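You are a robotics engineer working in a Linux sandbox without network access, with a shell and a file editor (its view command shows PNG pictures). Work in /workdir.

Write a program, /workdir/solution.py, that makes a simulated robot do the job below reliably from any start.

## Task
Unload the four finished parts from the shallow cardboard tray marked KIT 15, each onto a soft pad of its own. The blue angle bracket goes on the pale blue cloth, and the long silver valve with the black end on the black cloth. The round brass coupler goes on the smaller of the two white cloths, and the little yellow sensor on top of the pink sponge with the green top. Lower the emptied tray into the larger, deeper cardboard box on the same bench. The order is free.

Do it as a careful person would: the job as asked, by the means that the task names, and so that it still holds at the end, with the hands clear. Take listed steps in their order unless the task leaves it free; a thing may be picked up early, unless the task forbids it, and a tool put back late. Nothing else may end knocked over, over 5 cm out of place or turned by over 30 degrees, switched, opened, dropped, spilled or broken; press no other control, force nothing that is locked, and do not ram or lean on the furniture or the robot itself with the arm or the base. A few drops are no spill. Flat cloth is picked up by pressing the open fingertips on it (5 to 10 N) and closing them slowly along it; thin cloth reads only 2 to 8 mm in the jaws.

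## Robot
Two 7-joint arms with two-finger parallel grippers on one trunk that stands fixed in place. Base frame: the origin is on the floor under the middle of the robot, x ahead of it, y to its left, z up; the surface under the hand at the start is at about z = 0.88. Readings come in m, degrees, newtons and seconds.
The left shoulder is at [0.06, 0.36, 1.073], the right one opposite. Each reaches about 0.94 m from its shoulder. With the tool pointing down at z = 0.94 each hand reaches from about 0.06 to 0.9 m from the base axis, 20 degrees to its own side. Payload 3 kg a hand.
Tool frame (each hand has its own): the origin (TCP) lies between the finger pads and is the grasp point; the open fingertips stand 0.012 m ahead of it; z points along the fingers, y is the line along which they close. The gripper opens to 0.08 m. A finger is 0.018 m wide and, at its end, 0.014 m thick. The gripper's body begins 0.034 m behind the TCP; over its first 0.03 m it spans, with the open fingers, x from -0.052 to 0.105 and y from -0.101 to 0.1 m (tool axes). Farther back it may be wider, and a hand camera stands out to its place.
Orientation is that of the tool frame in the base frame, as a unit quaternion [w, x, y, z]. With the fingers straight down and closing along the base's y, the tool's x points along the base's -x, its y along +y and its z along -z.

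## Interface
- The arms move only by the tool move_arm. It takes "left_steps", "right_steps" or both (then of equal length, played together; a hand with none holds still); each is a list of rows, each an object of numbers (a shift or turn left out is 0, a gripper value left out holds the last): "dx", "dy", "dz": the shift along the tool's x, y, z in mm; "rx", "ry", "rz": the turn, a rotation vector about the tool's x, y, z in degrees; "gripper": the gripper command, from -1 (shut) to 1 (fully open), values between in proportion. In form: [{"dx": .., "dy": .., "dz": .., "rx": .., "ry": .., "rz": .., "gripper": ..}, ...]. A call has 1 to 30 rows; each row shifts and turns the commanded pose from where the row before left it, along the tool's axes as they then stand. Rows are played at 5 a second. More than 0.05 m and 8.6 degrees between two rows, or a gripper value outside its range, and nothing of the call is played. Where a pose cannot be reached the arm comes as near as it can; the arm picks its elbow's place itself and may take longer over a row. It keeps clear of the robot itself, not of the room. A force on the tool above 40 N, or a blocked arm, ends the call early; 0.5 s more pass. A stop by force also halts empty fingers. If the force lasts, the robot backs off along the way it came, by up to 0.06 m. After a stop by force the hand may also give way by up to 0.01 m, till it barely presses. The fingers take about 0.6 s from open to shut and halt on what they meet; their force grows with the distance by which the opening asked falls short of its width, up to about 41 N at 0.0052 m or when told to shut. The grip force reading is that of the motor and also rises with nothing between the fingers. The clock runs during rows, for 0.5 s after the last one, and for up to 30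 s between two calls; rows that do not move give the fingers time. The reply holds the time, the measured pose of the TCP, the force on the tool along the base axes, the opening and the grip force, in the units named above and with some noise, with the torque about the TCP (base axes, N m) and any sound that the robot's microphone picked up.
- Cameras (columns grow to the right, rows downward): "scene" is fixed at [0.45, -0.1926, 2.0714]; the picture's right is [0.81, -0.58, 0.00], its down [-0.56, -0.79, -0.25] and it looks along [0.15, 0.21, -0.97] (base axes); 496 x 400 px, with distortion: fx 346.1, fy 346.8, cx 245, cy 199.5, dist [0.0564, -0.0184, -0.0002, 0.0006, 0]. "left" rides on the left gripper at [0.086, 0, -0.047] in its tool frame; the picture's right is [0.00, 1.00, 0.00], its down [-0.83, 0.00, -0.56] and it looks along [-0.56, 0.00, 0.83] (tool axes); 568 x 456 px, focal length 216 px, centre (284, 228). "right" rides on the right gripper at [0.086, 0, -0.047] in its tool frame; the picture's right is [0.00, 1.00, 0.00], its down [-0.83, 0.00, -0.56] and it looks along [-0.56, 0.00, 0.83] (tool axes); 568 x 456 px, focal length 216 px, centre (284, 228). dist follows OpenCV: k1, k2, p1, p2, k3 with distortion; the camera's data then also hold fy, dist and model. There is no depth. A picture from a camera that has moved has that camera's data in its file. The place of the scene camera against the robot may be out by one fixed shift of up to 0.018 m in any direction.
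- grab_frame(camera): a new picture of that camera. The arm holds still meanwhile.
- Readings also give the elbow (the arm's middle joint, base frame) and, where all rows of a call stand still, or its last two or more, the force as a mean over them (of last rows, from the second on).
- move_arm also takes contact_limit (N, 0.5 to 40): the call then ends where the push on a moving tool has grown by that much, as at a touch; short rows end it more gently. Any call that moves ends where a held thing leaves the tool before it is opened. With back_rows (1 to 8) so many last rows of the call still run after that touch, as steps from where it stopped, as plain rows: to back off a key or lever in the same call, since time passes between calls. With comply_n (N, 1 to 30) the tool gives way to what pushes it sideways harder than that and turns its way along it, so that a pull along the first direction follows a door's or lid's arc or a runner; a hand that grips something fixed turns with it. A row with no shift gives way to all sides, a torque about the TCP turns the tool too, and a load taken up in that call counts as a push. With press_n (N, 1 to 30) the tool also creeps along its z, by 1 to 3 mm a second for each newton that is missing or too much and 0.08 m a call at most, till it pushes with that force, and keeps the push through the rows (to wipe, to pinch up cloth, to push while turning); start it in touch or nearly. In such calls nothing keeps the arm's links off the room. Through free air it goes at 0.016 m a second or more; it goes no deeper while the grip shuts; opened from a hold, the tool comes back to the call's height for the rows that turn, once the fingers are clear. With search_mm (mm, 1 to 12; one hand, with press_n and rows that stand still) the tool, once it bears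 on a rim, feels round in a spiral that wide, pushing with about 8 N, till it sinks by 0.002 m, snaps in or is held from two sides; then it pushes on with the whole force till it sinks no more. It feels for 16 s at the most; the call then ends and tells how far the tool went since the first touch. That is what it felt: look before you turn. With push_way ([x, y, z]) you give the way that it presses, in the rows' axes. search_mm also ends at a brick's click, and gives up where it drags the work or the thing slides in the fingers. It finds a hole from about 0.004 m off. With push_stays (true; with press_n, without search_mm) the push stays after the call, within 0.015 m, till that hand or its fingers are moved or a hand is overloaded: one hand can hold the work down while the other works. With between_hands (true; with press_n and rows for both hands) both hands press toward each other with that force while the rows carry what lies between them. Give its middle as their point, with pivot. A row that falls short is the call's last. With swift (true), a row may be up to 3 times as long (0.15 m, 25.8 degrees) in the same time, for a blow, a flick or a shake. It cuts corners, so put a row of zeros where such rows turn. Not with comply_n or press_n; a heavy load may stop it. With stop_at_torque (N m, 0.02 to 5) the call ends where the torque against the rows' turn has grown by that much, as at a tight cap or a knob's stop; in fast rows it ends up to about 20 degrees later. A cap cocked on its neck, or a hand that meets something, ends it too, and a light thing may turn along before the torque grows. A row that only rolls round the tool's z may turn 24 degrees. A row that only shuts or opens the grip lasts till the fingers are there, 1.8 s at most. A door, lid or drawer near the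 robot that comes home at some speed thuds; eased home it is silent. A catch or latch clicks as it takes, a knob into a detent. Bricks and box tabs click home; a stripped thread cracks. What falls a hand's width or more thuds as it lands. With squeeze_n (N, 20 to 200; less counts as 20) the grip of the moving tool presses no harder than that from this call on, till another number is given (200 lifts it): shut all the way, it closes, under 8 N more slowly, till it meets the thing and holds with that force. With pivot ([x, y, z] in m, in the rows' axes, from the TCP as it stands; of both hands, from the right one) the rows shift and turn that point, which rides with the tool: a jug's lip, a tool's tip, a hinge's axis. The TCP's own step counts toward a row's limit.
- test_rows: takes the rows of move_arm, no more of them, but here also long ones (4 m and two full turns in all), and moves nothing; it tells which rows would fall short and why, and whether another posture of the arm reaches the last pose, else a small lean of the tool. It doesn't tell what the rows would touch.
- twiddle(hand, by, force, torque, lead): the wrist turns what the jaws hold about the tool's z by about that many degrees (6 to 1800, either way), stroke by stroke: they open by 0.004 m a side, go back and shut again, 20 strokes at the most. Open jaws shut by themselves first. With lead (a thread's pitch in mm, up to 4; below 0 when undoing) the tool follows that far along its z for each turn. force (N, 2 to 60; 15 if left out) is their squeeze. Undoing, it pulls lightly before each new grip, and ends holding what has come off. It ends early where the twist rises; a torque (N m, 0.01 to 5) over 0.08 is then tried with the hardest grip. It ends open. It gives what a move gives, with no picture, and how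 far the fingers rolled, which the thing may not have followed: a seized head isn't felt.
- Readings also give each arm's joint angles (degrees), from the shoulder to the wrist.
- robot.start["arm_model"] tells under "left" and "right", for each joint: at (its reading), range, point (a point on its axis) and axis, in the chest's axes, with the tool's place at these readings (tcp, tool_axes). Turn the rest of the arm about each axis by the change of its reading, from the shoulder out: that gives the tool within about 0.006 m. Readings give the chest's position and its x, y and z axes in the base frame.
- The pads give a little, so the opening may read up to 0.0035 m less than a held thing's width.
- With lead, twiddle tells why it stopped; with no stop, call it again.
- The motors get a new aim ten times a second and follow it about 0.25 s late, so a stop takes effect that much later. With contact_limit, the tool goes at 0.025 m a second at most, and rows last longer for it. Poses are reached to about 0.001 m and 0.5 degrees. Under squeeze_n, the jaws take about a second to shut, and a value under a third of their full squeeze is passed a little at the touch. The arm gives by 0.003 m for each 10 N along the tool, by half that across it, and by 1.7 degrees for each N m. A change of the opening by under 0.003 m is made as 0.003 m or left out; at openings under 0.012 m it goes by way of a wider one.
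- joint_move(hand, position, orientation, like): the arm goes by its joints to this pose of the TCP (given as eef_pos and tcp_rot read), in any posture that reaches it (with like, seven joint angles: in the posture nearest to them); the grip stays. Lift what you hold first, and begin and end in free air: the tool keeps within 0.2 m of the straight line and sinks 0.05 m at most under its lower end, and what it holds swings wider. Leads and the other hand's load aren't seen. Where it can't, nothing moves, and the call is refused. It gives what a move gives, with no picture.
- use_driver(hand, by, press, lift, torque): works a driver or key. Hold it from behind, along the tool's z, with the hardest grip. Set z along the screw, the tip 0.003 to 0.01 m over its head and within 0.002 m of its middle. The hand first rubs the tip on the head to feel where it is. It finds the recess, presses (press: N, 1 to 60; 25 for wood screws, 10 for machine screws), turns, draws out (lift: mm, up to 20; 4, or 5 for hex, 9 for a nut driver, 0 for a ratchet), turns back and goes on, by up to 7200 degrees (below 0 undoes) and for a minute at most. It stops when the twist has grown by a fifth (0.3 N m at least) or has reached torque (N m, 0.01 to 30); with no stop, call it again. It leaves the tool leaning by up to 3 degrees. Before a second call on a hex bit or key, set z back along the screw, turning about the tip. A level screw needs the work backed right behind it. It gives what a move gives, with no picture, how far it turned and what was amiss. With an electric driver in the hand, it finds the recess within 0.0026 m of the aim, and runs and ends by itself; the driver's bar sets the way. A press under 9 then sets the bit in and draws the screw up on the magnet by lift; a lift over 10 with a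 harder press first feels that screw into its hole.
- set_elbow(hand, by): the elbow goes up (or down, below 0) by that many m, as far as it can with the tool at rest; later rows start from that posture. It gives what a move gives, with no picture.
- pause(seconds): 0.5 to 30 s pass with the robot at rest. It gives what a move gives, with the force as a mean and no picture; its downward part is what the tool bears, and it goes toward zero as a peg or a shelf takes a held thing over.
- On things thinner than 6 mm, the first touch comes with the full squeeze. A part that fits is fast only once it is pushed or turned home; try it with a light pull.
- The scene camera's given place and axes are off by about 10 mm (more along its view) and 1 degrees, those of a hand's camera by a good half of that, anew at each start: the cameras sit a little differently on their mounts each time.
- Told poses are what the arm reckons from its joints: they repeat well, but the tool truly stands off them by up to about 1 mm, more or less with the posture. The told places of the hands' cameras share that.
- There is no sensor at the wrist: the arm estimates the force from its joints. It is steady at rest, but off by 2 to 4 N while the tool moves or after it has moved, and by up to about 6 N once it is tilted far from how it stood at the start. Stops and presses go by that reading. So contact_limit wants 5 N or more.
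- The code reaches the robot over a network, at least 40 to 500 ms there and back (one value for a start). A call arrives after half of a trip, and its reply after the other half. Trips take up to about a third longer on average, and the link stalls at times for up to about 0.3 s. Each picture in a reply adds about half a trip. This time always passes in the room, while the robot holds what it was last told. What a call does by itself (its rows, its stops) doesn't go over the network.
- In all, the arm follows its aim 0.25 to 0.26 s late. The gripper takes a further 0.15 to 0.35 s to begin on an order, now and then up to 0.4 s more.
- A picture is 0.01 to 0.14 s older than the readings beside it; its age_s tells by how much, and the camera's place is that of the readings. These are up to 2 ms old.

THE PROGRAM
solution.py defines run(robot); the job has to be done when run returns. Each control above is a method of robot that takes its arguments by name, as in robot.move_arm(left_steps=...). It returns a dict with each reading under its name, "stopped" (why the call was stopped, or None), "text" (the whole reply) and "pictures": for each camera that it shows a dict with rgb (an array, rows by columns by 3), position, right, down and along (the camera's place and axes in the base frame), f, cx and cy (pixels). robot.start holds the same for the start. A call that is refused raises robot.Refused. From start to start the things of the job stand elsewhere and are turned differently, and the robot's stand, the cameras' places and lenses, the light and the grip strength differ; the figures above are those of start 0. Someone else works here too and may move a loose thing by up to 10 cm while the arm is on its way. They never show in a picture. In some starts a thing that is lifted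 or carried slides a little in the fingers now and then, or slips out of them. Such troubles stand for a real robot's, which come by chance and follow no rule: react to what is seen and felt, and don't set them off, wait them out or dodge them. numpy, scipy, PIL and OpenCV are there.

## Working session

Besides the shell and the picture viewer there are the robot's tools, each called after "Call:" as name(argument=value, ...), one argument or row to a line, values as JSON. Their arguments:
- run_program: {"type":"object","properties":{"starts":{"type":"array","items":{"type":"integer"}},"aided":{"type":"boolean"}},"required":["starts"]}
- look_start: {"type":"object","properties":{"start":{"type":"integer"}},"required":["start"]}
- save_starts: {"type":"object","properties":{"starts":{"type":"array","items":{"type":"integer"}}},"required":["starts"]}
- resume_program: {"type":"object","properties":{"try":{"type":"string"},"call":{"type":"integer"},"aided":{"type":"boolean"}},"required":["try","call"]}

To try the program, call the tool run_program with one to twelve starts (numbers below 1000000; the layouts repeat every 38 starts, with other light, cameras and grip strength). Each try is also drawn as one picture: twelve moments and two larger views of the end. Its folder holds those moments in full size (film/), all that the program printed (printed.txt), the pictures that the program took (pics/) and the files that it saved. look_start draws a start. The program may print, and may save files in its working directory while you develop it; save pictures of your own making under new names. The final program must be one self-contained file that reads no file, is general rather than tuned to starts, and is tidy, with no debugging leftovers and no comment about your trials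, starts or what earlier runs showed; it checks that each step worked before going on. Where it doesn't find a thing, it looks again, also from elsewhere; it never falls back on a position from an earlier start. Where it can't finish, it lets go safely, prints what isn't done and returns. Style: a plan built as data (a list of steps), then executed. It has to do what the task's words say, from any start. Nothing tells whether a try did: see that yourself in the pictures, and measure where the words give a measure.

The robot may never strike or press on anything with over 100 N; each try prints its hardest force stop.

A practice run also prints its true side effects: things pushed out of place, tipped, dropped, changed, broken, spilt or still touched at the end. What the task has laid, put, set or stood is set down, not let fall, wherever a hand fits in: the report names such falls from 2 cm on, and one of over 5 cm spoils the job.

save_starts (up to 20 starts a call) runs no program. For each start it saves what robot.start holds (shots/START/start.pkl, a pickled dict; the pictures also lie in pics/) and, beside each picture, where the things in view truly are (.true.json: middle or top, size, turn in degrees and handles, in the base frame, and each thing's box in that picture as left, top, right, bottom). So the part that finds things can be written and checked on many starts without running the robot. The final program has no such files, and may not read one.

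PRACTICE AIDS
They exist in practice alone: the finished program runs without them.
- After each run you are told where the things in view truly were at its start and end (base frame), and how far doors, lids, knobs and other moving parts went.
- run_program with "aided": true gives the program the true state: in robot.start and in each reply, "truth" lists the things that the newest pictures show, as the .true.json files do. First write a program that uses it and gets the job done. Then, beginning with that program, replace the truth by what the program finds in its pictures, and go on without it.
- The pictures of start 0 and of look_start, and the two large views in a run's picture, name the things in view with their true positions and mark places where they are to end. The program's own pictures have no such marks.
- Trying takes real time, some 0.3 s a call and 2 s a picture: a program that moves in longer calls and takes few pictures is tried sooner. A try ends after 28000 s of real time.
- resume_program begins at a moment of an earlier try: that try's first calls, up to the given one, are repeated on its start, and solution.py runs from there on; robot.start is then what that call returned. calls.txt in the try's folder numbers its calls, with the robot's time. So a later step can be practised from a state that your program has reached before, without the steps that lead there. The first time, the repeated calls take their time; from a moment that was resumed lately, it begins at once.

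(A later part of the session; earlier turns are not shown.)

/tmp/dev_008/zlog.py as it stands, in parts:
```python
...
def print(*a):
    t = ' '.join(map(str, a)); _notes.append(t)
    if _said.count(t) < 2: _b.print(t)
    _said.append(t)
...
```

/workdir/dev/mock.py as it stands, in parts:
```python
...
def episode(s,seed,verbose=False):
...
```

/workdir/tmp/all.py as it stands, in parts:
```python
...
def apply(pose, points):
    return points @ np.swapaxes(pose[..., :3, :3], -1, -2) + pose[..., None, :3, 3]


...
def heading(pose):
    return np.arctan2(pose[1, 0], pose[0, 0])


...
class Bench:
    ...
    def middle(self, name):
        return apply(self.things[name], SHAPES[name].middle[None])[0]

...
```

Call:
run_program(
  starts=[0,1,3,27,14,5],
  aided=true,
)

```text
start 0: the program ran to its end; ended at 238 s after 120 calls; force stops 0; side effects: none; picture: runs/010_start0/film.png
truly, at the start (base frame, m): angle bracket middle [0.663, -0.037, 0.906], turned 90.0 degrees; test square middle [0.4, -0.06, 0.88], its own corners [[0.293, 0.053, 0.88], [0.287, -0.166, 0.88], [0.507, -0.173, 0.88], [0.513, 0.047, 0.88]], 100% lying open; solenoid valve middle [0.741, 0.078, 0.904], turned 90.0 degrees; test square middle [0.4, 0.21, 0.88], its own corners [[0.3, 0.33, 0.88], [0.28, 0.111, 0.88], [0.499, 0.091, 0.88], [0.519, 0.31, 0.88]], 100% lying open; air coupler middle [0.666, 0.073, 0.903], turned 90.0 degrees; shop rag middle [0.357, -0.318, 0.881], its own corners [[0.442, -0.394, 0.881], [0.433, -0.237, 0.881], [0.276, -0.243, 0.881], [0.285, -0.4, 0.881]], 100% lying open; proximity sensor middle [0.738, -0.032, 0.895], turned 90.0 degrees; scouring sponge middle [0.854, -0.009, 0.896]; kit box middle [0.7, 0.022, 0.902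], turned 90.0 degrees; shipping box middle [0.769, 0.451, 0.925], turned -61.0 degrees; mixer hood middle [0.61, -0.5, 1.083], turned to -0.0 degrees (shut 0.0, open 80.0); ink mixer speed dial middle [0.496, -0.415, 0.936], turned to -0.0 degrees (shut 0.0, open 60.0); mixer turntable middle [0.64, -0.5, 0.992], turned to 0.0 degrees (shut 0.0, open 360.0); test square middle [0.4, 0.48, 0.88], its own corners [[0.285, 0.585, 0.88], [0.295, 0.365, 0.88], [0.515, 0.375, 0.88], [0.505, 0.595, 0.88]], 100% lying open
truly, at the end (base frame, m): angle bracket middle [0.404, -0.061, 0.903], turned 73.0 degrees; test square middle [0.4, -0.06, 0.88], its own corners [[0.293, 0.053, 0.88], [0.287, -0.166, 0.88], [0.507, -0.173, 0.88], [0.513, 0.047, 0.88]], 100% lying open; solenoid valve middle [0.402, 0.21, 0.9], turned 85.0 degrees; test square middle [0.4, 0.21, 0.88], its own corners [[0.3, 0.33, 0.88], [0.28, 0.111, 0.88], [0.499, 0.091, 0.88], [0.519, 0.31, 0.88]], 100% lying open; air coupler middle [0.357, -0.315, 0.9], turned 95.0 degrees; shop rag middle [0.357, -0.318, 0.881], its own corners [[0.442, -0.394, 0.881], [0.433, -0.237, 0.881], [0.276, -0.243, 0.881], [0.285, -0.4, 0.881]], 100% lying open; proximity sensor middle [0.853, -0.008, 0.923], turned 23.0 degrees; scouring sponge middle [0.854, -0.009, 0.896]; kit box middle [0.78, 0.459, 0.906], turned 119.0 degrees; shipping box middle [0.769, 0.451, 0.925], turned -61.0 degrees; mixer hood middle [0.61, -0.5, 1.083], turned to -0.0 degrees (shut 0.0, open 80.0); ink mixer mix button middle [0.502, -0.585, 0.944], slid to -0.0 (shut 0.0, open 0.004); ink mixer speed dial middle [0.496, -0.415, 0.936], turned to -0.0 degrees (shut 0.0, open 60.0); test square middle [0.4, 0.48, 0.88], its own corners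 [[0.285, 0.585, 0.88], [0.295, 0.365, 0.88], [0.515, 0.375, 0.88], [0.505, 0.595, 0.88]], 100% lying open; mixer turntable middle [0.64, -0.5, 0.992], turned to 0.0 degrees (shut 0.0, open 360.0); ink batch tub middle [0.402, -0.751, 0.936], turned -95.0 degrees
truly, parts that move: mixer hood turns from 0 (shut) to 80 (open) degrees: -0 at the start, -0 to -0 on the way, -0 at the end; ink mixer speed dial turns from 0 (shut) to 60 (open) degrees: -0 at the start, -0 to -0 on the way, -0 at the end; mixer turntable turns from 0 (shut) to 360 (open) degrees: 0 at the start, 0 to 0 on the way, 0 at the end; ink mixer mix button slides from 0 (shut) to 4 (open) mm: -0 at the start, -0 to -0 on the way, -0 at the end
the grip on the sensor failed
done: bracket to the blue cloth
done: valve to the black cloth
done: coupler to the small white cloth
done: sensor to the sponge
done: tray to the box
cpu 53.5

start 1: the program ran to its end; ended at 245 s after 113 calls; force stops 0; side effects: none; picture: runs/010_start1/film.png
truly, at the start (base frame, m): angle bracket middle [0.565, 0.209, 0.906], turned -90.0 degrees; test square middle [0.9, 0.16, 0.88], its own corners [[1.007, 0.046, 0.88], [1.013, 0.266, 0.88], [0.793, 0.273, 0.88], [0.787, 0.053, 0.88]], 100% lying open; solenoid valve middle [0.487, 0.094, 0.904], turned -90.0 degrees; test square middle [0.9, -0.11, 0.88], its own corners [[0.999, -0.23, 0.88], [1.02, -0.011, 0.88], [0.8, 0.009, 0.88], [0.78, -0.21, 0.88]], 100% lying open; air coupler middle [0.562, 0.099, 0.903], turned -90.0 degrees; shop rag middle [0.943, 0.418, 0.881], its own corners [[0.858, 0.494, 0.881], [0.867, 0.337, 0.881], [1.024, 0.343, 0.881], [1.015, 0.5, 0.881]], 100% lying open; proximity sensor middle [0.49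, 0.204, 0.895], turned -90.0 degrees; scouring sponge middle [0.544, 0.39, 0.896]; kit box middle [0.528, 0.15, 0.902], turned -90.0 degrees; shipping box middle [0.498, -0.143, 0.925], turned 85.0 degrees; mixer hood middle [0.69, 0.6, 1.083], turned to -0.0 degrees (shut 0.0, open 80.0)
truly, at the end (base frame, m): angle bracket middle [0.9, 0.159, 0.903], turned 89.0 degrees; test square middle [0.9, 0.16, 0.88], its own corners [[1.007, 0.046, 0.88], [1.013, 0.266, 0.88], [0.793, 0.273, 0.88], [0.787, 0.053, 0.88]], 100% lying open; solenoid valve middle [0.879, -0.11, 0.9], turned 10.0 degrees; test square middle [0.9, -0.11, 0.88], its own corners [[0.999, -0.23, 0.88], [1.02, -0.011, 0.88], [0.8, 0.009, 0.88], [0.78, -0.21, 0.88]], 100% lying open; air coupler middle [0.925, 0.408, 0.901], turned 15.0 degrees; shop rag middle [0.943, 0.418, 0.881], its own corners [[0.858, 0.494, 0.881], [0.867, 0.337, 0.881], [1.024, 0.343, 0.881], [1.015, 0.5, 0.881]], 100% lying open; proximity sensor middle [0.544, 0.389, 0.923], turned 53.0 degrees; scouring sponge middle [0.544, 0.39, 0.896]; kit box middle [0.497, -0.154, 0.906], turned -95.0 degrees; shipping box middle [0.498, -0.143, 0.925], turned 85.0 degrees; mixer hood middle [0.69, 0.6, 1.083], turned to -0.0 degrees (shut 0.0, open 80.0); mixer turntable middle [0.66, 0.6, 0.992], turned to 0.0 degrees (shut 0.0, open 360.0)
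truly, parts that move: mixer hood turns from 0 (shut) to 80 (open) degrees: -0 at the start, -0 to -0 on the way, -0 at the end; ink mixer speed dial turns from 0 (shut) to 60 (open) degrees: -0 at the start, -0 to -0 on the way, -0 at the end; mixer turntable turns from 0 (shut) to 360 (open) degrees: 0 at the start, 0 to 0 on the way, 0 at the end; ink mixer mix button slides from 0 (shut) to 4 (open) mm: -0 at the start, -0 to -0 on the way, -0 at the end
done: bracket to the blue cloth
done: valve to the black cloth
done: coupler to the small white cloth
done: sensor to the sponge
done: tray to the box
cpu 44.9

start 3: the program ran to its end; ended at 210 s after 107 calls; force stops 0; side effects: none; picture: runs/010_start3/film.png
truly, at the start (base frame, m): angle bracket middle [0.537, 0.266, 0.906], turned -90.0 degrees; test square middle [0.8, 0.26, 0.88], its own corners [[0.907, 0.146, 0.88], [0.913, 0.366, 0.88], [0.694, 0.373, 0.88], [0.687, 0.153, 0.88]], 100% lying open; solenoid valve middle [0.459, 0.151, 0.904], turned -90.0 degrees; test square middle [0.8, -0.01, 0.88], its own corners [[0.899, -0.13, 0.88], [0.92, 0.089, 0.88], [0.7, 0.109, 0.88], [0.68, -0.11, 0.88]], 100% lying open; air coupler middle [0.534, 0.156, 0.903], turned -90.0 degrees; shop rag middle [0.843, 0.518, 0.881], its own corners [[0.758, 0.594, 0.881], [0.767, 0.437, 0.881], [0.924, 0.443, 0.881], [0.915, 0.6, 0.881]], 100% lying open; proximity sensor middle [0.462, 0.261, 0.895], turned -90.0 degrees; scouring sponge middle [0.311, 0.671, 0.896]; kit box middle [0.5, 0.207, 0.902], turned -90.0 degrees; shipping box middle [0.429, -0.246, 0.925], turned 106.0 degrees; mixer hood middle [0.59, 0.7, 1.083], turned to -0.0 degrees (shut 0.0, open 80.0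); mixer turntable middle [0.56, 0.7, 0.992], turned to 0.0 degrees (shut 0.0, open 360.0); ink mixer speed dial middle [0.704, 0.615, 0.936], turned to -0.0 degrees (shut 0.0, open 60.0); ink tub middle [0.355, -0.032, 1.636], turned 115.0 degrees
truly, at the end (base frame, m): angle bracket middle [0.799, 0.259, 0.903], turned -92.0 degrees; test square middle [0.8, 0.26, 0.88], its own corners [[0.907, 0.146, 0.88], [0.913, 0.366, 0.88], [0.694, 0.373, 0.88], [0.687, 0.153, 0.88]], 100% lying open; solenoid valve middle [0.799, -0.01, 0.9], turned -35.0 degrees; test square middle [0.8, -0.01, 0.88], its own corners [[0.9, -0.13, 0.88], [0.92, 0.089, 0.88], [0.701, 0.109, 0.88], [0.68, -0.11, 0.88]], 100% lying open; air coupler middle [0.845, 0.52, 0.9], turned -161.0 degrees; shop rag middle [0.843, 0.518, 0.881], its own corners [[0.758, 0.594, 0.881], [0.767, 0.437, 0.881], [0.924, 0.443, 0.881], [0.915, 0.6, 0.881]], 100% lying open; proximity sensor middle [0.309, 0.668, 0.923], turned 71.0 degrees; scouring sponge middle [0.312, 0.671, 0.896]; kit box middle [0.435, -0.242, 0.906], turned -73.0 degrees; shipping box middle [0.429, -0.246, 0.925], turned 106.0 degrees; mixer hood middle [0.59, 0.7, 1.083], turned to -0.0 degrees (shut 0.0, open 80.0); mixer turntable middle [0.56, 0.7, 0.992], turned to 0.0 degrees (shut 0.0, open 360.0); ink tub middle [0.355, 0.506, 1.636], turned 100.0 degrees; ink tub middle [0.355, 0.382, 1.636], turned 90.0 degrees
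truly, parts that move: mixer hood turns from 0 (shut) to 80 (open) degrees: -0 at the start, -0 to -0 on the way, -0 at the end; mixer turntable turns from 0 (shut) to 360 (open) degrees: 0 at the start, 0 to 0 on the way, 0 at the end; ink mixer speed dial turns from 0 (shut) to 60 (open) degrees: -0 at the start, -0 to -0 on the way, -0 at the end; ink mixer mix button slides from 0 (shut) to 4 (open) mm: -0 at the start, -0 to -0 on the way, -0 at the end
done: bracket to the blue cloth
done: valve to the black cloth
done: coupler to the small white cloth
done: sensor to the sponge
done: tray to the box
cpu 47.1

start 27: the program ran to its end; ended at 254 s after 125 calls; force stops 0; side effects: none; picture: runs/010_start27/film.png
truly, at the start (base frame, m): angle bracket middle [0.537, 0.131, 0.906], turned -90.0 degrees; test square middle [0.8, 0.16, 0.88], its own corners [[0.907, 0.046, 0.88], [0.913, 0.266, 0.88], [0.693, 0.273, 0.88], [0.687, 0.053, 0.88]], 100% lying open; solenoid valve middle [0.459, 0.016, 0.904], turned -90.0 degrees; test square middle [0.8, -0.11, 0.88], its own corners [[0.899, -0.23, 0.88], [0.92, -0.011, 0.88], [0.7, 0.009, 0.88], [0.68, -0.21, 0.88]], 100% lying open; air coupler middle [0.534, 0.021, 0.903], turned -90.0 degrees; shop rag middle [0.843, 0.418, 0.881], its own corners [[0.758, 0.494, 0.881], [0.767, 0.337, 0.881], [0.924, 0.343, 0.881], [0.915, 0.5, 0.881]], 100% lying open; proximity sensor middle [0.462, 0.126, 0.895], turned -90.0 degrees; scouring sponge middle [0.346, 0.486, 0.896]; kit box middle [0.5, 0.072, 0.902], turned -90.0 degrees; shipping box middle [0.421, -0.379, 0.925], turned -76.0 degrees; mixer hood middle [0.59, 0.6, 1.083], turned to -0.0 degrees (shut 0.0, open 80.0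); mixer turntable middle [0.56, 0.6, 0.992], turned to 0.0 degrees (shut 0.0, open 360.0); ink mixer speed dial middle [0.704, 0.515, 0.936], turned to -0.0 degrees (shut 0.0, open 60.0)
truly, at the end (base frame, m): angle bracket middle [0.798, 0.161, 0.903], turned -77.0 degrees; test square middle [0.8, 0.16, 0.88], its own corners [[0.907, 0.047, 0.88], [0.913, 0.266, 0.88], [0.694, 0.273, 0.88], [0.687, 0.053, 0.88]], 100% lying open; solenoid valve middle [0.799, -0.11, 0.9], turned -50.0 degrees; test square middle [0.8, -0.11, 0.88], its own corners [[0.899, -0.23, 0.88], [0.92, -0.011, 0.88], [0.7, 0.009, 0.88], [0.68, -0.21, 0.88]], 100% lying open; air coupler middle [0.843, 0.417, 0.9], turned -165.0 degrees; shop rag middle [0.843, 0.418, 0.881], its own corners [[0.758, 0.494, 0.881], [0.767, 0.337, 0.881], [0.924, 0.343, 0.881], [0.915, 0.5, 0.881]], 100% lying open; proximity sensor middle [0.344, 0.49, 0.923], turned -28.0 degrees; scouring sponge middle [0.346, 0.486, 0.896]; kit box middle [0.411, -0.381, 0.906], turned 104.0 degrees; shipping box middle [0.421, -0.379, 0.925], turned -76.0 degrees; mixer hood middle [0.59, 0.6, 1.083], turned to -0.0 degrees (shut 0.0, open 80.0); mixer turntable middle [0.56, 0.6, 0.992], turned to 0.0 degrees (shut 0.0, open 360.0); ink mixer speed dial middle [0.704, 0.515, 0.936], turned to -0.0 degrees (shut 0.0, open 60.0); ink tub middle [0.355, -0.4, 1.636], turned 74.0 degrees
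truly, parts that move: mixer hood turns from 0 (shut) to 80 (open) degrees: -0 at the start, -0 to -0 on the way, -0 at the end; mixer turntable turns from 0 (shut) to 360 (open) degrees: 0 at the start, 0 to 0 on the way, 0 at the end; ink mixer speed dial turns from 0 (shut) to 60 (open) degrees: -0 at the start, -0 to -0 on the way, -0 at the end; ink mixer mix button slides from 0 (shut) to 4 (open) mm: -0 at the start, -0 to -0 on the way, -0 at the end
the valve lies differently now
done: bracket to the blue cloth
done: valve to the black cloth
done: coupler to the small white cloth
done: sensor to the sponge
done: tray to the box
cpu 66.2

start 14: the program ran to its end; ended at 249 s after 118 calls; force stops 0; side effects: none; picture: runs/010_start14/film.png
truly, at the start (base frame, m): angle bracket middle [0.582, 0.209, 0.906], turned -90.0 degrees; test square middle [0.9, 0.16, 0.88], its own corners [[1.007, 0.046, 0.88], [1.013, 0.266, 0.88], [0.793, 0.273, 0.88], [0.787, 0.053, 0.88]], 100% lying open; solenoid valve middle [0.504, 0.094, 0.904], turned -90.0 degrees; test square middle [0.9, -0.11, 0.88], its own corners [[0.999, -0.23, 0.88], [1.02, -0.011, 0.88], [0.8, 0.009, 0.88], [0.78, -0.21, 0.88]], 100% lying open; air coupler middle [0.579, 0.099, 0.903], turned -90.0 degrees; shop rag middle [0.943, 0.418, 0.881], its own corners [[0.858, 0.494, 0.881], [0.867, 0.337, 0.881], [1.024, 0.343, 0.881], [1.015, 0.5, 0.881]], 100% lying open; proximity sensor middle [0.507, 0.204, 0.895], turned -90.0 degrees; scouring sponge middle [0.441, 0.506, 0.896]; kit box middle [0.545, 0.15, 0.902], turned -90.0 degrees; shipping box middle [0.571, -0.222, 0.925], turned 59.0 degrees; mixer hood middle [0.69, 0.6, 1.083], turned to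 -0.0 degrees (shut 0.0, open 80.0); mixer turntable middle [0.66, 0.6, 0.992], turned to 0.0 degrees (shut 0.0, open 360.0)
truly, at the end (base frame, m): angle bracket middle [0.903, 0.158, 0.903], turned 73.0 degrees; test square middle [0.9, 0.16, 0.88], its own corners [[1.007, 0.046, 0.88], [1.013, 0.266, 0.88], [0.794, 0.273, 0.88], [0.787, 0.053, 0.88]], 100% lying open; solenoid valve middle [0.879, -0.11, 0.9], turned 10.0 degrees; test square middle [0.9, -0.11, 0.88], its own corners [[0.999, -0.23, 0.88], [1.02, -0.011, 0.88], [0.8, 0.009, 0.88], [0.78, -0.21, 0.88]], 100% lying open; air coupler middle [0.93, 0.406, 0.901], turned 29.0 degrees; shop rag middle [0.943, 0.418, 0.881], its own corners [[0.858, 0.494, 0.881], [0.867, 0.337, 0.881], [1.024, 0.343, 0.881], [1.015, 0.5, 0.881]], 100% lying open; proximity sensor middle [0.44, 0.504, 0.923], turned 51.0 degrees; scouring sponge middle [0.441, 0.506, 0.896]; kit box middle [0.563, -0.216, 0.906], turned -122.0 degrees; shipping box middle [0.571, -0.222, 0.925], turned 59.0 degrees; mixer hood middle [0.69, 0.6, 1.083], turned to -0.0 degrees (shut 0.0, open 80.0); mixer turntable middle [0.66, 0.6, 0.992], turned to 0.0 degrees (shut 0.0, open 360.0)
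truly, parts that move: mixer hood turns from 0 (shut) to 80 (open) degrees: -0 at the start, -0 to -0 on the way, -0 at the end; mixer turntable turns from 0 (shut) to 360 (open) degrees: 0 at the start, 0 to 0 on the way, 0 at the end; ink mixer speed dial turns from 0 (shut) to 60 (open) degrees: -0 at the start, -0 to -0 on the way, -0 at the end; ink mixer mix button slides from 0 (shut) to 4 (open) mm: -0 at the start, -0 to -0 on the way, -0 at the end
done: bracket to the blue cloth
done: valve to the black cloth
done: coupler to the small white cloth
done: sensor to the sponge
done: tray to the box
cpu 47.5

start 5: the program ran to its end; ended at 245 s after 128 calls; force stops 0; side effects: none; picture: runs/010_start5/film.png
truly, at the start (base frame, m): angle bracket middle [0.713, 0.005, 0.906], turned 90.0 degrees; test square middle [0.45, -0.11, 0.88], its own corners [[0.343, 0.003, 0.88], [0.337, -0.216, 0.88], [0.557, -0.223, 0.88], [0.563, -0.003, 0.88]], 100% lying open; solenoid valve middle [0.791, 0.12, 0.904], turned 90.0 degrees; test square middle [0.45, 0.16, 0.88], its own corners [[0.35, 0.28, 0.88], [0.33, 0.061, 0.88], [0.55, 0.041, 0.88], [0.569, 0.26, 0.88]], 100% lying open; air coupler middle [0.716, 0.115, 0.903], turned 90.0 degrees; shop rag middle [0.407, -0.368, 0.881], its own corners [[0.492, -0.444, 0.881], [0.483, -0.287, 0.881], [0.326, -0.293, 0.881], [0.335, -0.45, 0.881]], 100% lying open; proximity sensor middle [0.788, 0.01, 0.895], turned 90.0 degrees; scouring sponge middle [0.825, -0.322, 0.896]; kit box middle [0.75, 0.064, 0.902], turned 90.0 degrees; shipping box middle [0.795, 0.394, 0.925], turned 162.0 degrees; ink mixer speed dial middle [0.546, -0.464, 0.936], turned to -0.0 degrees (shut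 0.0, open 60.0); mixer hood middle [0.66, -0.55, 1.083], turned to -0.0 degrees (shut 0.0, open 80.0); test square middle [0.45, 0.43, 0.88], its own corners [[0.335, 0.535, 0.88], [0.345, 0.315, 0.88], [0.565, 0.325, 0.88], [0.555, 0.545, 0.88]], 100% lying open; mixer turntable middle [0.69, -0.55, 0.992], turned to 0.0 degrees (shut 0.0, open 360.0)
truly, at the end (base frame, m): angle bracket middle [0.454, -0.109, 0.903], turned 74.0 degrees; test square middle [0.45, -0.11, 0.88], its own corners [[0.343, 0.003, 0.88], [0.337, -0.216, 0.88], [0.557, -0.223, 0.88], [0.563, -0.003, 0.88]], 100% lying open; solenoid valve middle [0.452, 0.161, 0.9], turned 86.0 degrees; test square middle [0.45, 0.16, 0.88], its own corners [[0.35, 0.28, 0.88], [0.33, 0.061, 0.88], [0.55, 0.041, 0.88], [0.569, 0.26, 0.88]], 100% lying open; air coupler middle [0.404, -0.369, 0.9], turned -66.0 degrees; shop rag middle [0.407, -0.368, 0.881], its own corners [[0.492, -0.444, 0.881], [0.483, -0.287, 0.881], [0.326, -0.293, 0.881], [0.335, -0.45, 0.881]], 100% lying open; proximity sensor middle [0.823, -0.324, 0.923], turned -70.0 degrees; scouring sponge middle [0.825, -0.322, 0.896]; kit box middle [0.799, 0.406, 0.906], turned 163.0 degrees; shipping box middle [0.795, 0.394, 0.925], turned 162.0 degrees; mixer hood middle [0.66, -0.55, 1.083], turned to -0.0 degrees (shut 0.0, open 80.0); ink mixer speed dial middle [0.546, -0.464, 0.936], turned to -0.0 degrees (shut 0.0, open 60.0); test square middle [0.45, 0.43, 0.88], its own corners [[0.335, 0.535, 0.88], [0.345, 0.315, 0.88], [0.565, 0.325, 0.88], [0.555, 0.545, 0.88]], 100% lying open; ink mixer mix button middle [0.552, -0.635, 0.944], slid to -0.0 (shut 0.0, open 0.004); mixer turntable middle [0.69, -0.55, 0.992], turned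 to 0.0 degrees (shut 0.0, open 360.0); ink batch tub middle [0.452, -0.801, 0.936], turned -95.0 degrees
truly, parts that move: ink mixer speed dial turns from 0 (shut) to 60 (open) degrees: -0 at the start, -0 to -0 on the way, -0 at the end; mixer hood turns from 0 (shut) to 80 (open) degrees: -0 at the start, -0 to -0 on the way, -0 at the end; mixer turntable turns from 0 (shut) to 360 (open) degrees: 0 at the start, 0 to 0 on the way, 0 at the end; ink mixer mix button slides from 0 (shut) to 4 (open) mm: -0 at the start, -0 to -0 on the way, -0 at the end
the valve lies differently now
the sensor slipped out of the fingers
done: bracket to the blue cloth
done: valve to the black cloth
done: coupler to the small white cloth
done: sensor to the sponge
done: tray to the box
cpu 43.5
```

```bash
cd /workdir; cut -c1-330 tmp/mock1.txt | sed 's/np.float64//; s/ lies differently now/~/g; s/ slipped out of the fingers/ SLIP/g; s/the //g'; for s in 0 27 5; do python dev/tr.py 010_start$s | grep -B5 -A4 '!! the'; echo; done
```

```text
0:1 | ok | n74 cpu28 z1.11 |  | bracket SLIP | <sensor moved [-0.05  0.09]> | sensor~ | sensor SLIP
0:2 | ok | n59 cpu22 z1.11 |  | <bracket moved [-0.02  0.04]> | bracket~
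1:1 | ok | n75 cpu31 z1.11 |  | bracket SLIP | <valve moved [0.04 0.07]> | valve~ | valve SLIP
1:2 | ok | n62 cpu21 z1.11 |  | <black cloth moved [-0.06 -0.01]>
2:1 | ok | n70 cpu20 z1.11 |  | <small white cloth moved [0.05 0.04]> | coupler SLIP | sensor SLIP
2:2 | ok | n61 cpu17 z1.11 |  | <bracket moved [0.03 0.02]> | bracket~
3:1 | ok | n86 cpu70 z1.12 | ((0.002), 'swing') | valve SLIP | valve~ | right arm has no clear way | <small white cloth moved [ 0.01 -0.05]> | coupler SLIP
3:2 | ok | n62 cpu27 z1.11 | ((0.001), 'swing') | <valve moved [-0.03  0.05]> | valve~
4:1 | ok | n73 cpu24 z1.11 |  | <sponge moved [0.07 0.03]> | sensor cannot be set down as it is held | sensor SLIP
4:2 | ok | n64 cpu26 z1.11 |  | <sensor moved [-0.09  0.04]> | sensor~ | <drag sensor>
5:1 | ok | n60 cpu17 z1.11 |  | <black cloth moved [-0.03 -0.02]>
5:2 | ok | n60 cpu21 z1.11 |  | <coupler moved [0.03 0.03]> | coupler~
6:1 | ok | n80 cpu19 z1.11 |  | valve SLIP | <coupler moved [ 0.   -0.06]> | coupler~ | sensor SLIP | <drag sensor>
6:2 | ok | n60 cpu13 z1.11 |  | <small white cloth moved [-0.02 -0.04]>
7:1 | ok | n78 cpu23 z1.11 |  | <blue cloth moved [-0.06  0.  ]> | bracket SLIP
7:2 | ok | n64 cpu23 z1.11 |  | <blue cloth moved [-0.02  0.05]>
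8:1 | ok | n61 cpu20 z1.11 |  | <blue cloth moved [-0.05  0.01]>
8:2 | ok | n63 cpu21 z1.11 |  | <box moved [ 0.02 -0.06]>
9:1 | ok | n75 cpu23 z1.11 |  | valve SLIP | <small white cloth moved [0.09 0.04]>
9:2 | ok | n71 cpu30 z1.11 |  | <sensor moved [0.03 0.07]> | sensor~ | <drag sensor>
10:1 | ok | n74 cpu24 z1.11 |  | <small white cloth moved [-0.02  0.04]> | coupler SLIP
10:2 | ok | n72 cpu21 z1.11 |  | <valve moved [-0.04  0.  ]> | valve~ | <drag valve> | <line marginal>
11:1 | ok | n89 cpu23 z1.11 |  | <pull> | valve SLIP | valve~ | <drag valve> | <coupler moved [0.04 0.01]> | coupler~
11:2 | ok | n99 cpu29 z1.11 |  | detours | <blue cloth moved [0.06 0.01]> | <drag valve> | <drag sensor> | sensor~
12:1 | ok | n85 cpu39 z1.12 |  | <bracket moved [ 0.02 -0.06]> | bracket~ | bracket SLIP | valve SLIP | <drag valve>
12:2 | ok | n64 cpu24 z1.11 |  | <blue cloth moved [-0.05  0.04]>
13:1 | ok | n83 cpu31 z1.11 |  | bracket SLIP | <drag bracket> | <valve moved [0.06 0.07]> | valve~ | sensor SLIP
13:2 | ok | n63 cpu20 z1.11 |  | <blue cloth moved [-0.08  0.03]>
14:1 | ok | n79 cpu27 z1.11 | ((-0.002), 'swing') | <blue cloth moved [-0.04  0.01]> | bracket SLIP
14:2 | ok | n66 cpu24 z1.11 |  | <blue cloth moved [-0.07  0.03]>
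15:1 | ok | n74 cpu20 z1.11 |  | bracket SLIP | <sensor moved [-0.08 -0.01]> | sensor~ | <drag sensor>
15:2 | ok | n61 cpu17 z1.11 |  | <tray moved [-0.05  0.06]> | tray~
16:1 | ok | n73 cpu34 z1.11 |  | <black cloth moved [-0.04  0.01]> | coupler SLIP
16:2 | ok | n62 cpu20 z1.11 |  | <box moved [-0.03 -0.04]>
17:1 | ok | n68 cpu25 z1.11 |  | <bracket moved [-0.01 -0.06]> | bracket~ | sensor SLIP
17:2 | ok | n60 cpu21 z1.11 |  | <sponge moved [-0.   -0.09]>
18:1 | ok | n81 cpu32 z1.11 | ((0.003), 'swing') | bracket~ | bracket SLIP | <black cloth moved [0.01 0.04]> | valve SLIP
18:2 | ok | n65 cpu22 z1.11 | ((0.003), 'swing') | <coupler moved [-0.06 -0.02]> | coupler~
19:1 | FAIL | n81 cpu37 z1.12 |  | <coupler moved [0.02 0.04]> | coupler~ | sensor SLIP | <drag sensor> | there is no way to carry sensor to sponge | NOT done: sensor to sponge
19:2 | ok | n67 cpu21 z1.11 |  | <bracket moved [-0.01 -0.06]> | bracket~
20:1 | ok | n65 cpu21 z1.11 |  | <valve moved [0.04 0.06]> | valve~ | valve SLIP
20:2 | ok | n62 cpu20 z1.11 |  | <sensor moved [0.04 0.01]> | sensor~
21:1 | ok | n96 cpu31 z1.11 |  | detours | bracket SLIP | <valve moved [0.04 0.09]> | valve~ | <drag valve> | valve SLIP
66 m r 138 0.737 -0.037 0.952 o35.7 " 
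67 m r 140 0.738 -0.037 0.901 o35.7 " 
68 m r 141 0.738 -0.036 0.902 o0.0 take_hold/set_fingers 
69 m r 143 0.738 -0.036 0.902 o36.0 take_hold/release/set_fingers 
70 m r 144 0.738 -0.037 0.963 o36.0 take_hold/release 
      !! the grip on the sensor failed
71 j r 146 0.708 0.021 1.079 o36.0 find/look_at 
72 m r 148 0.708 0.021 1.079 o80.1 find/look_at/set_fingers 
73 pic r find/look_at
      -> sensor(0.700,0.049)e0 doubt=

      -> valve(0.486,0.026 tilted)e16 doubt=
36 j r 83 0.470 0.029 0.970 o79.6 take_hold 
37 m r 84 0.469 0.029 0.970 o54.4 take_hold/set_fingers 
38 pic r take_hold
      -> valve(0.471,0.027)e1
      !! the valve lies differently now
39 m r 90 0.469 0.029 0.970 o44.4 take_hold/set_fingers 
40 pic r take_hold
41 m r 94 0.471 0.029 0.956 o44.4 " 
42 m r 97 0.471 0.029 0.906 o44.4 " 

26 pic l 
27 j l 59 0.789 0.118 0.970 o19.1 take_hold 
28 m l 60 0.789 0.118 0.970 o54.1 take_hold/set_fingers 
29 pic l take_hold
      -> valve(0.791,0.120)e1
      !! the valve lies differently now
30 m l 66 0.789 0.118 0.970 o43.9 take_hold/set_fingers 
31 pic l take_hold
32 m l 70 0.791 0.118 0.963 o43.9 " 
33 m l 72 0.792 0.118 0.913 o43.9 " 
--
72 m r 142 0.786 0.004 0.960 o26.1  
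73 j r 146 0.827 -0.228 0.980 o0.0 try_landing the held thing left the t
74 p r 147 0.827 -0.226 0.979 o0.0 check_hold 
75 m r 148 0.827 -0.226 0.979 o39.9 check_hold/lose/release/set_fingers 
76 m r 150 0.827 -0.226 1.039 o39.9 check_hold/lose/release 
      !! the sensor slipped out of the fingers
77 j r 155 0.782 -0.200 1.079 o39.9 find/look_at 
78 m r 157 0.782 -0.200 1.079 o79.9 find/look_at/set_fingers 
79 pic r find/look_at
      -> sensor(0.828,-0.216)e1 doubt=
```

```bash
cd /workdir; cat > /tmp/s.py <<'E'
import sys; sys.path.insert(0,'/workdir/dev')
from mock import *
job,W=episode(19,1,True)
for n in('sensor','sponge','tray','box','mixer'): print(n,W.middle(n),np.degrees(heading(W.things[n])),W.things[n][2,:3], apply(np.linalg.inv(W.things['mixer']),W.middle(n)[None]))
print(job.slides,job.detours)
E
OMP_NUM_THREADS=1 timeout 400 python /tmp/s.py; tail -n +44 tmp/mock1.txt | cut -c1-330 | sed 's/np.float64//; s/ lies differently now/~/g; s/ slipped out of the fingers/ SLIP/g; s/the //g'
```

```text
19:1 | FAIL | n81 cpu36 z1.12 |  | [bracket l c2.1 lean 12 yaw 180 q3=  0 w60 o74 z38 cl5.6] | [valve r c3.7 lean 20 yaw  93 q3=  0 w30 o44 z33 cl2.2] | <coupler moved [0.02 0.04]> | [coupler l c1.4 lean 30 yaw-148 q3=  0 w25 o47 z28 cl6.3] | the coupler lies differently now | [coupler l c1.5 lean 32 yaw-163 q3=  0 w25 o47 z28 cl7.2] | [sensor l c3.2 lean  0 yaw -88 q3=  0 w26 o36 z22 cl2.5] | the sensor slipped out of the fingers | <drag sensor> | there is no way to carry the sensor to the sponge | [tray l c0.2 lean  0 yaw-179 q3=  0 w4 o18 z39 cl8.0] | NOT done: sensor to the sponge
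sensor [0.42  0.362 0.891] -111.41935765556029 [0. 0. 1.] [[0.24  0.288 0.011]]
sponge [0.419 0.485 0.896] -150.88385373392106 [-0.  0.  1.] [[0.241 0.165 0.016]]
tray [ 0.589 -0.236  0.906] -69.65252522471636 [0. 0. 1.] [[0.071 0.886 0.026]]
box [ 0.586 -0.224  0.925] 109.99999999999999 [0. 0. 1.] [[0.074 0.874 0.045]]
mixer [0.648 0.65  1.008] 180.0 [0. 0. 1.] [[0.012 0.    0.128]]
Counter({'sensor': 3}) Counter()
21:2 | ok | n74 cpu22 z1.11 |  | <valve moved [0.03 0.08]> | valve~ | <pull> | <drag valve>
22:1 | ok | n74 cpu19 z1.11 |  | <pull> | coupler SLIP | sensor~ | <box moved [-0.01 -0.05]>
22:2 | ok | n68 cpu16 z1.11 |  | <pull> | <small white cloth moved [ 0.04 -0.08]>
```

```bash
cd /workdir && ls && ls dev && wc -l dev/p*.py && tail -n 15 tmp/mock1.txt; ps aux | grep python | head
```

```text
dev
pics
runs
shots
solution.py
start0
tmp
ba.py
base.py
build.sh
col.py
data.py
ed.py
kin.py
lib.py
mk.py
mock.py
ov.py
ov2.py
ov3.py
ov4.py
ov5.py
p0.py
p2.py
p3.py
p4.py
p5.py
p6.py
replay.py
sheet.py
state.py
t1.py
t10.py
t11.py
t12.py
t13.py
t14.py
t2.py
t3.py
t4.py
t5.py
t6.py
t7.py
t8.py
t9.py
tr.py
util.py
zlog.py
  176 dev/p0.py
  354 dev/p2.py
  153 dev/p3.py
  358 dev/p4.py
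  124 dev/p5.py
  418 dev/p6.py
 1583 total
16:1 | ok | n73 cpu34 z1.11 |  | <black cloth moved [-0.04  0.01]> | the coupler slipped out of the fingers
16:2 | ok | n62 cpu20 z1.11 |  | <box moved [-0.03 -0.04]>
17:1 | ok | n68 cpu25 z1.11 |  | <bracket moved [-0.01 -0.06]> | the bracket lies differently now | the sensor slipped out of the fingers
17:2 | ok | n60 cpu21 z1.11 |  | <sponge moved [-0.   -0.09]>
18:1 | ok | n81 cpu32 z1.11 | (np.float64(0.003), 'swing') | the bracket lies differently now | the bracket slipped out of the fingers | <black cloth moved [0.01 0.04]> | the valve slipped out of the fingers
18:2 | ok | n65 cpu22 z1.11 | (np.float64(0.003), 'swing') | <coupler moved [-0.06 -0.02]> | the coupler lies differently now
19:1 | FAIL | n81 cpu37 z1.12 |  | <coupler moved [0.02 0.04]> | the coupler lies differently now | the sensor slipped out of the fingers | <drag sensor> | there is no way to carry the sensor to the sponge | NOT done: sensor to the sponge
19:2 | ok | n67 cpu21 z1.11 |  | <bracket moved [-0.01 -0.06]> | the bracket lies differently now
20:1 | ok | n65 cpu21 z1.11 |  | <valve moved [0.04 0.06]> | the valve lies differently now | the valve slipped out of the fingers
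20:2 | ok | n62 cpu20 z1.11 |  | <sensor moved [0.04 0.01]> | the sensor lies differently now
21:1 | ok | n96 cpu31 z1.11 |  | detours | the bracket slipped out of the fingers | <valve moved [0.04 0.09]> | the valve lies differently now | <drag valve> | the valve slipped out of the fingers
21:2 | ok | n74 cpu22 z1.11 |  | <valve moved [0.03 0.08]> | the valve lies differently now | <pull> | <drag valve>
22:1 | ok | n74 cpu19 z1.11 |  | <pull> | the coupler slipped out of the fingers | the sensor lies differently now | <box moved [-0.01 -0.05]>
22:2 | ok | n68 cpu16 z1.11 |  | <pull> | <small white cloth moved [ 0.04 -0.08]>
23:1 | ok | n81 cpu23 z1.11 | (np.float64(0.003), 'swing') | <bracket moved [-0.01 -0.05]> | the bracket lies differently now | the bracket slipped out of the fingers | the valve slipped out of the fingers
agent     3862  0.0  0.0   3528  2408 ?        S    09:39   0:00 xargs -n4 -P1 timeout 900 python dev/mock.py
agent     4144  0.0  0.0   7696  3200 ?        S    09:58   0:00 timeout 900 python dev/mock.py 22:1 22:2 23:1 23:2
agent     4180  0.0  0.0   4320  2652 ?        S    09:59   0:00 grep python
```

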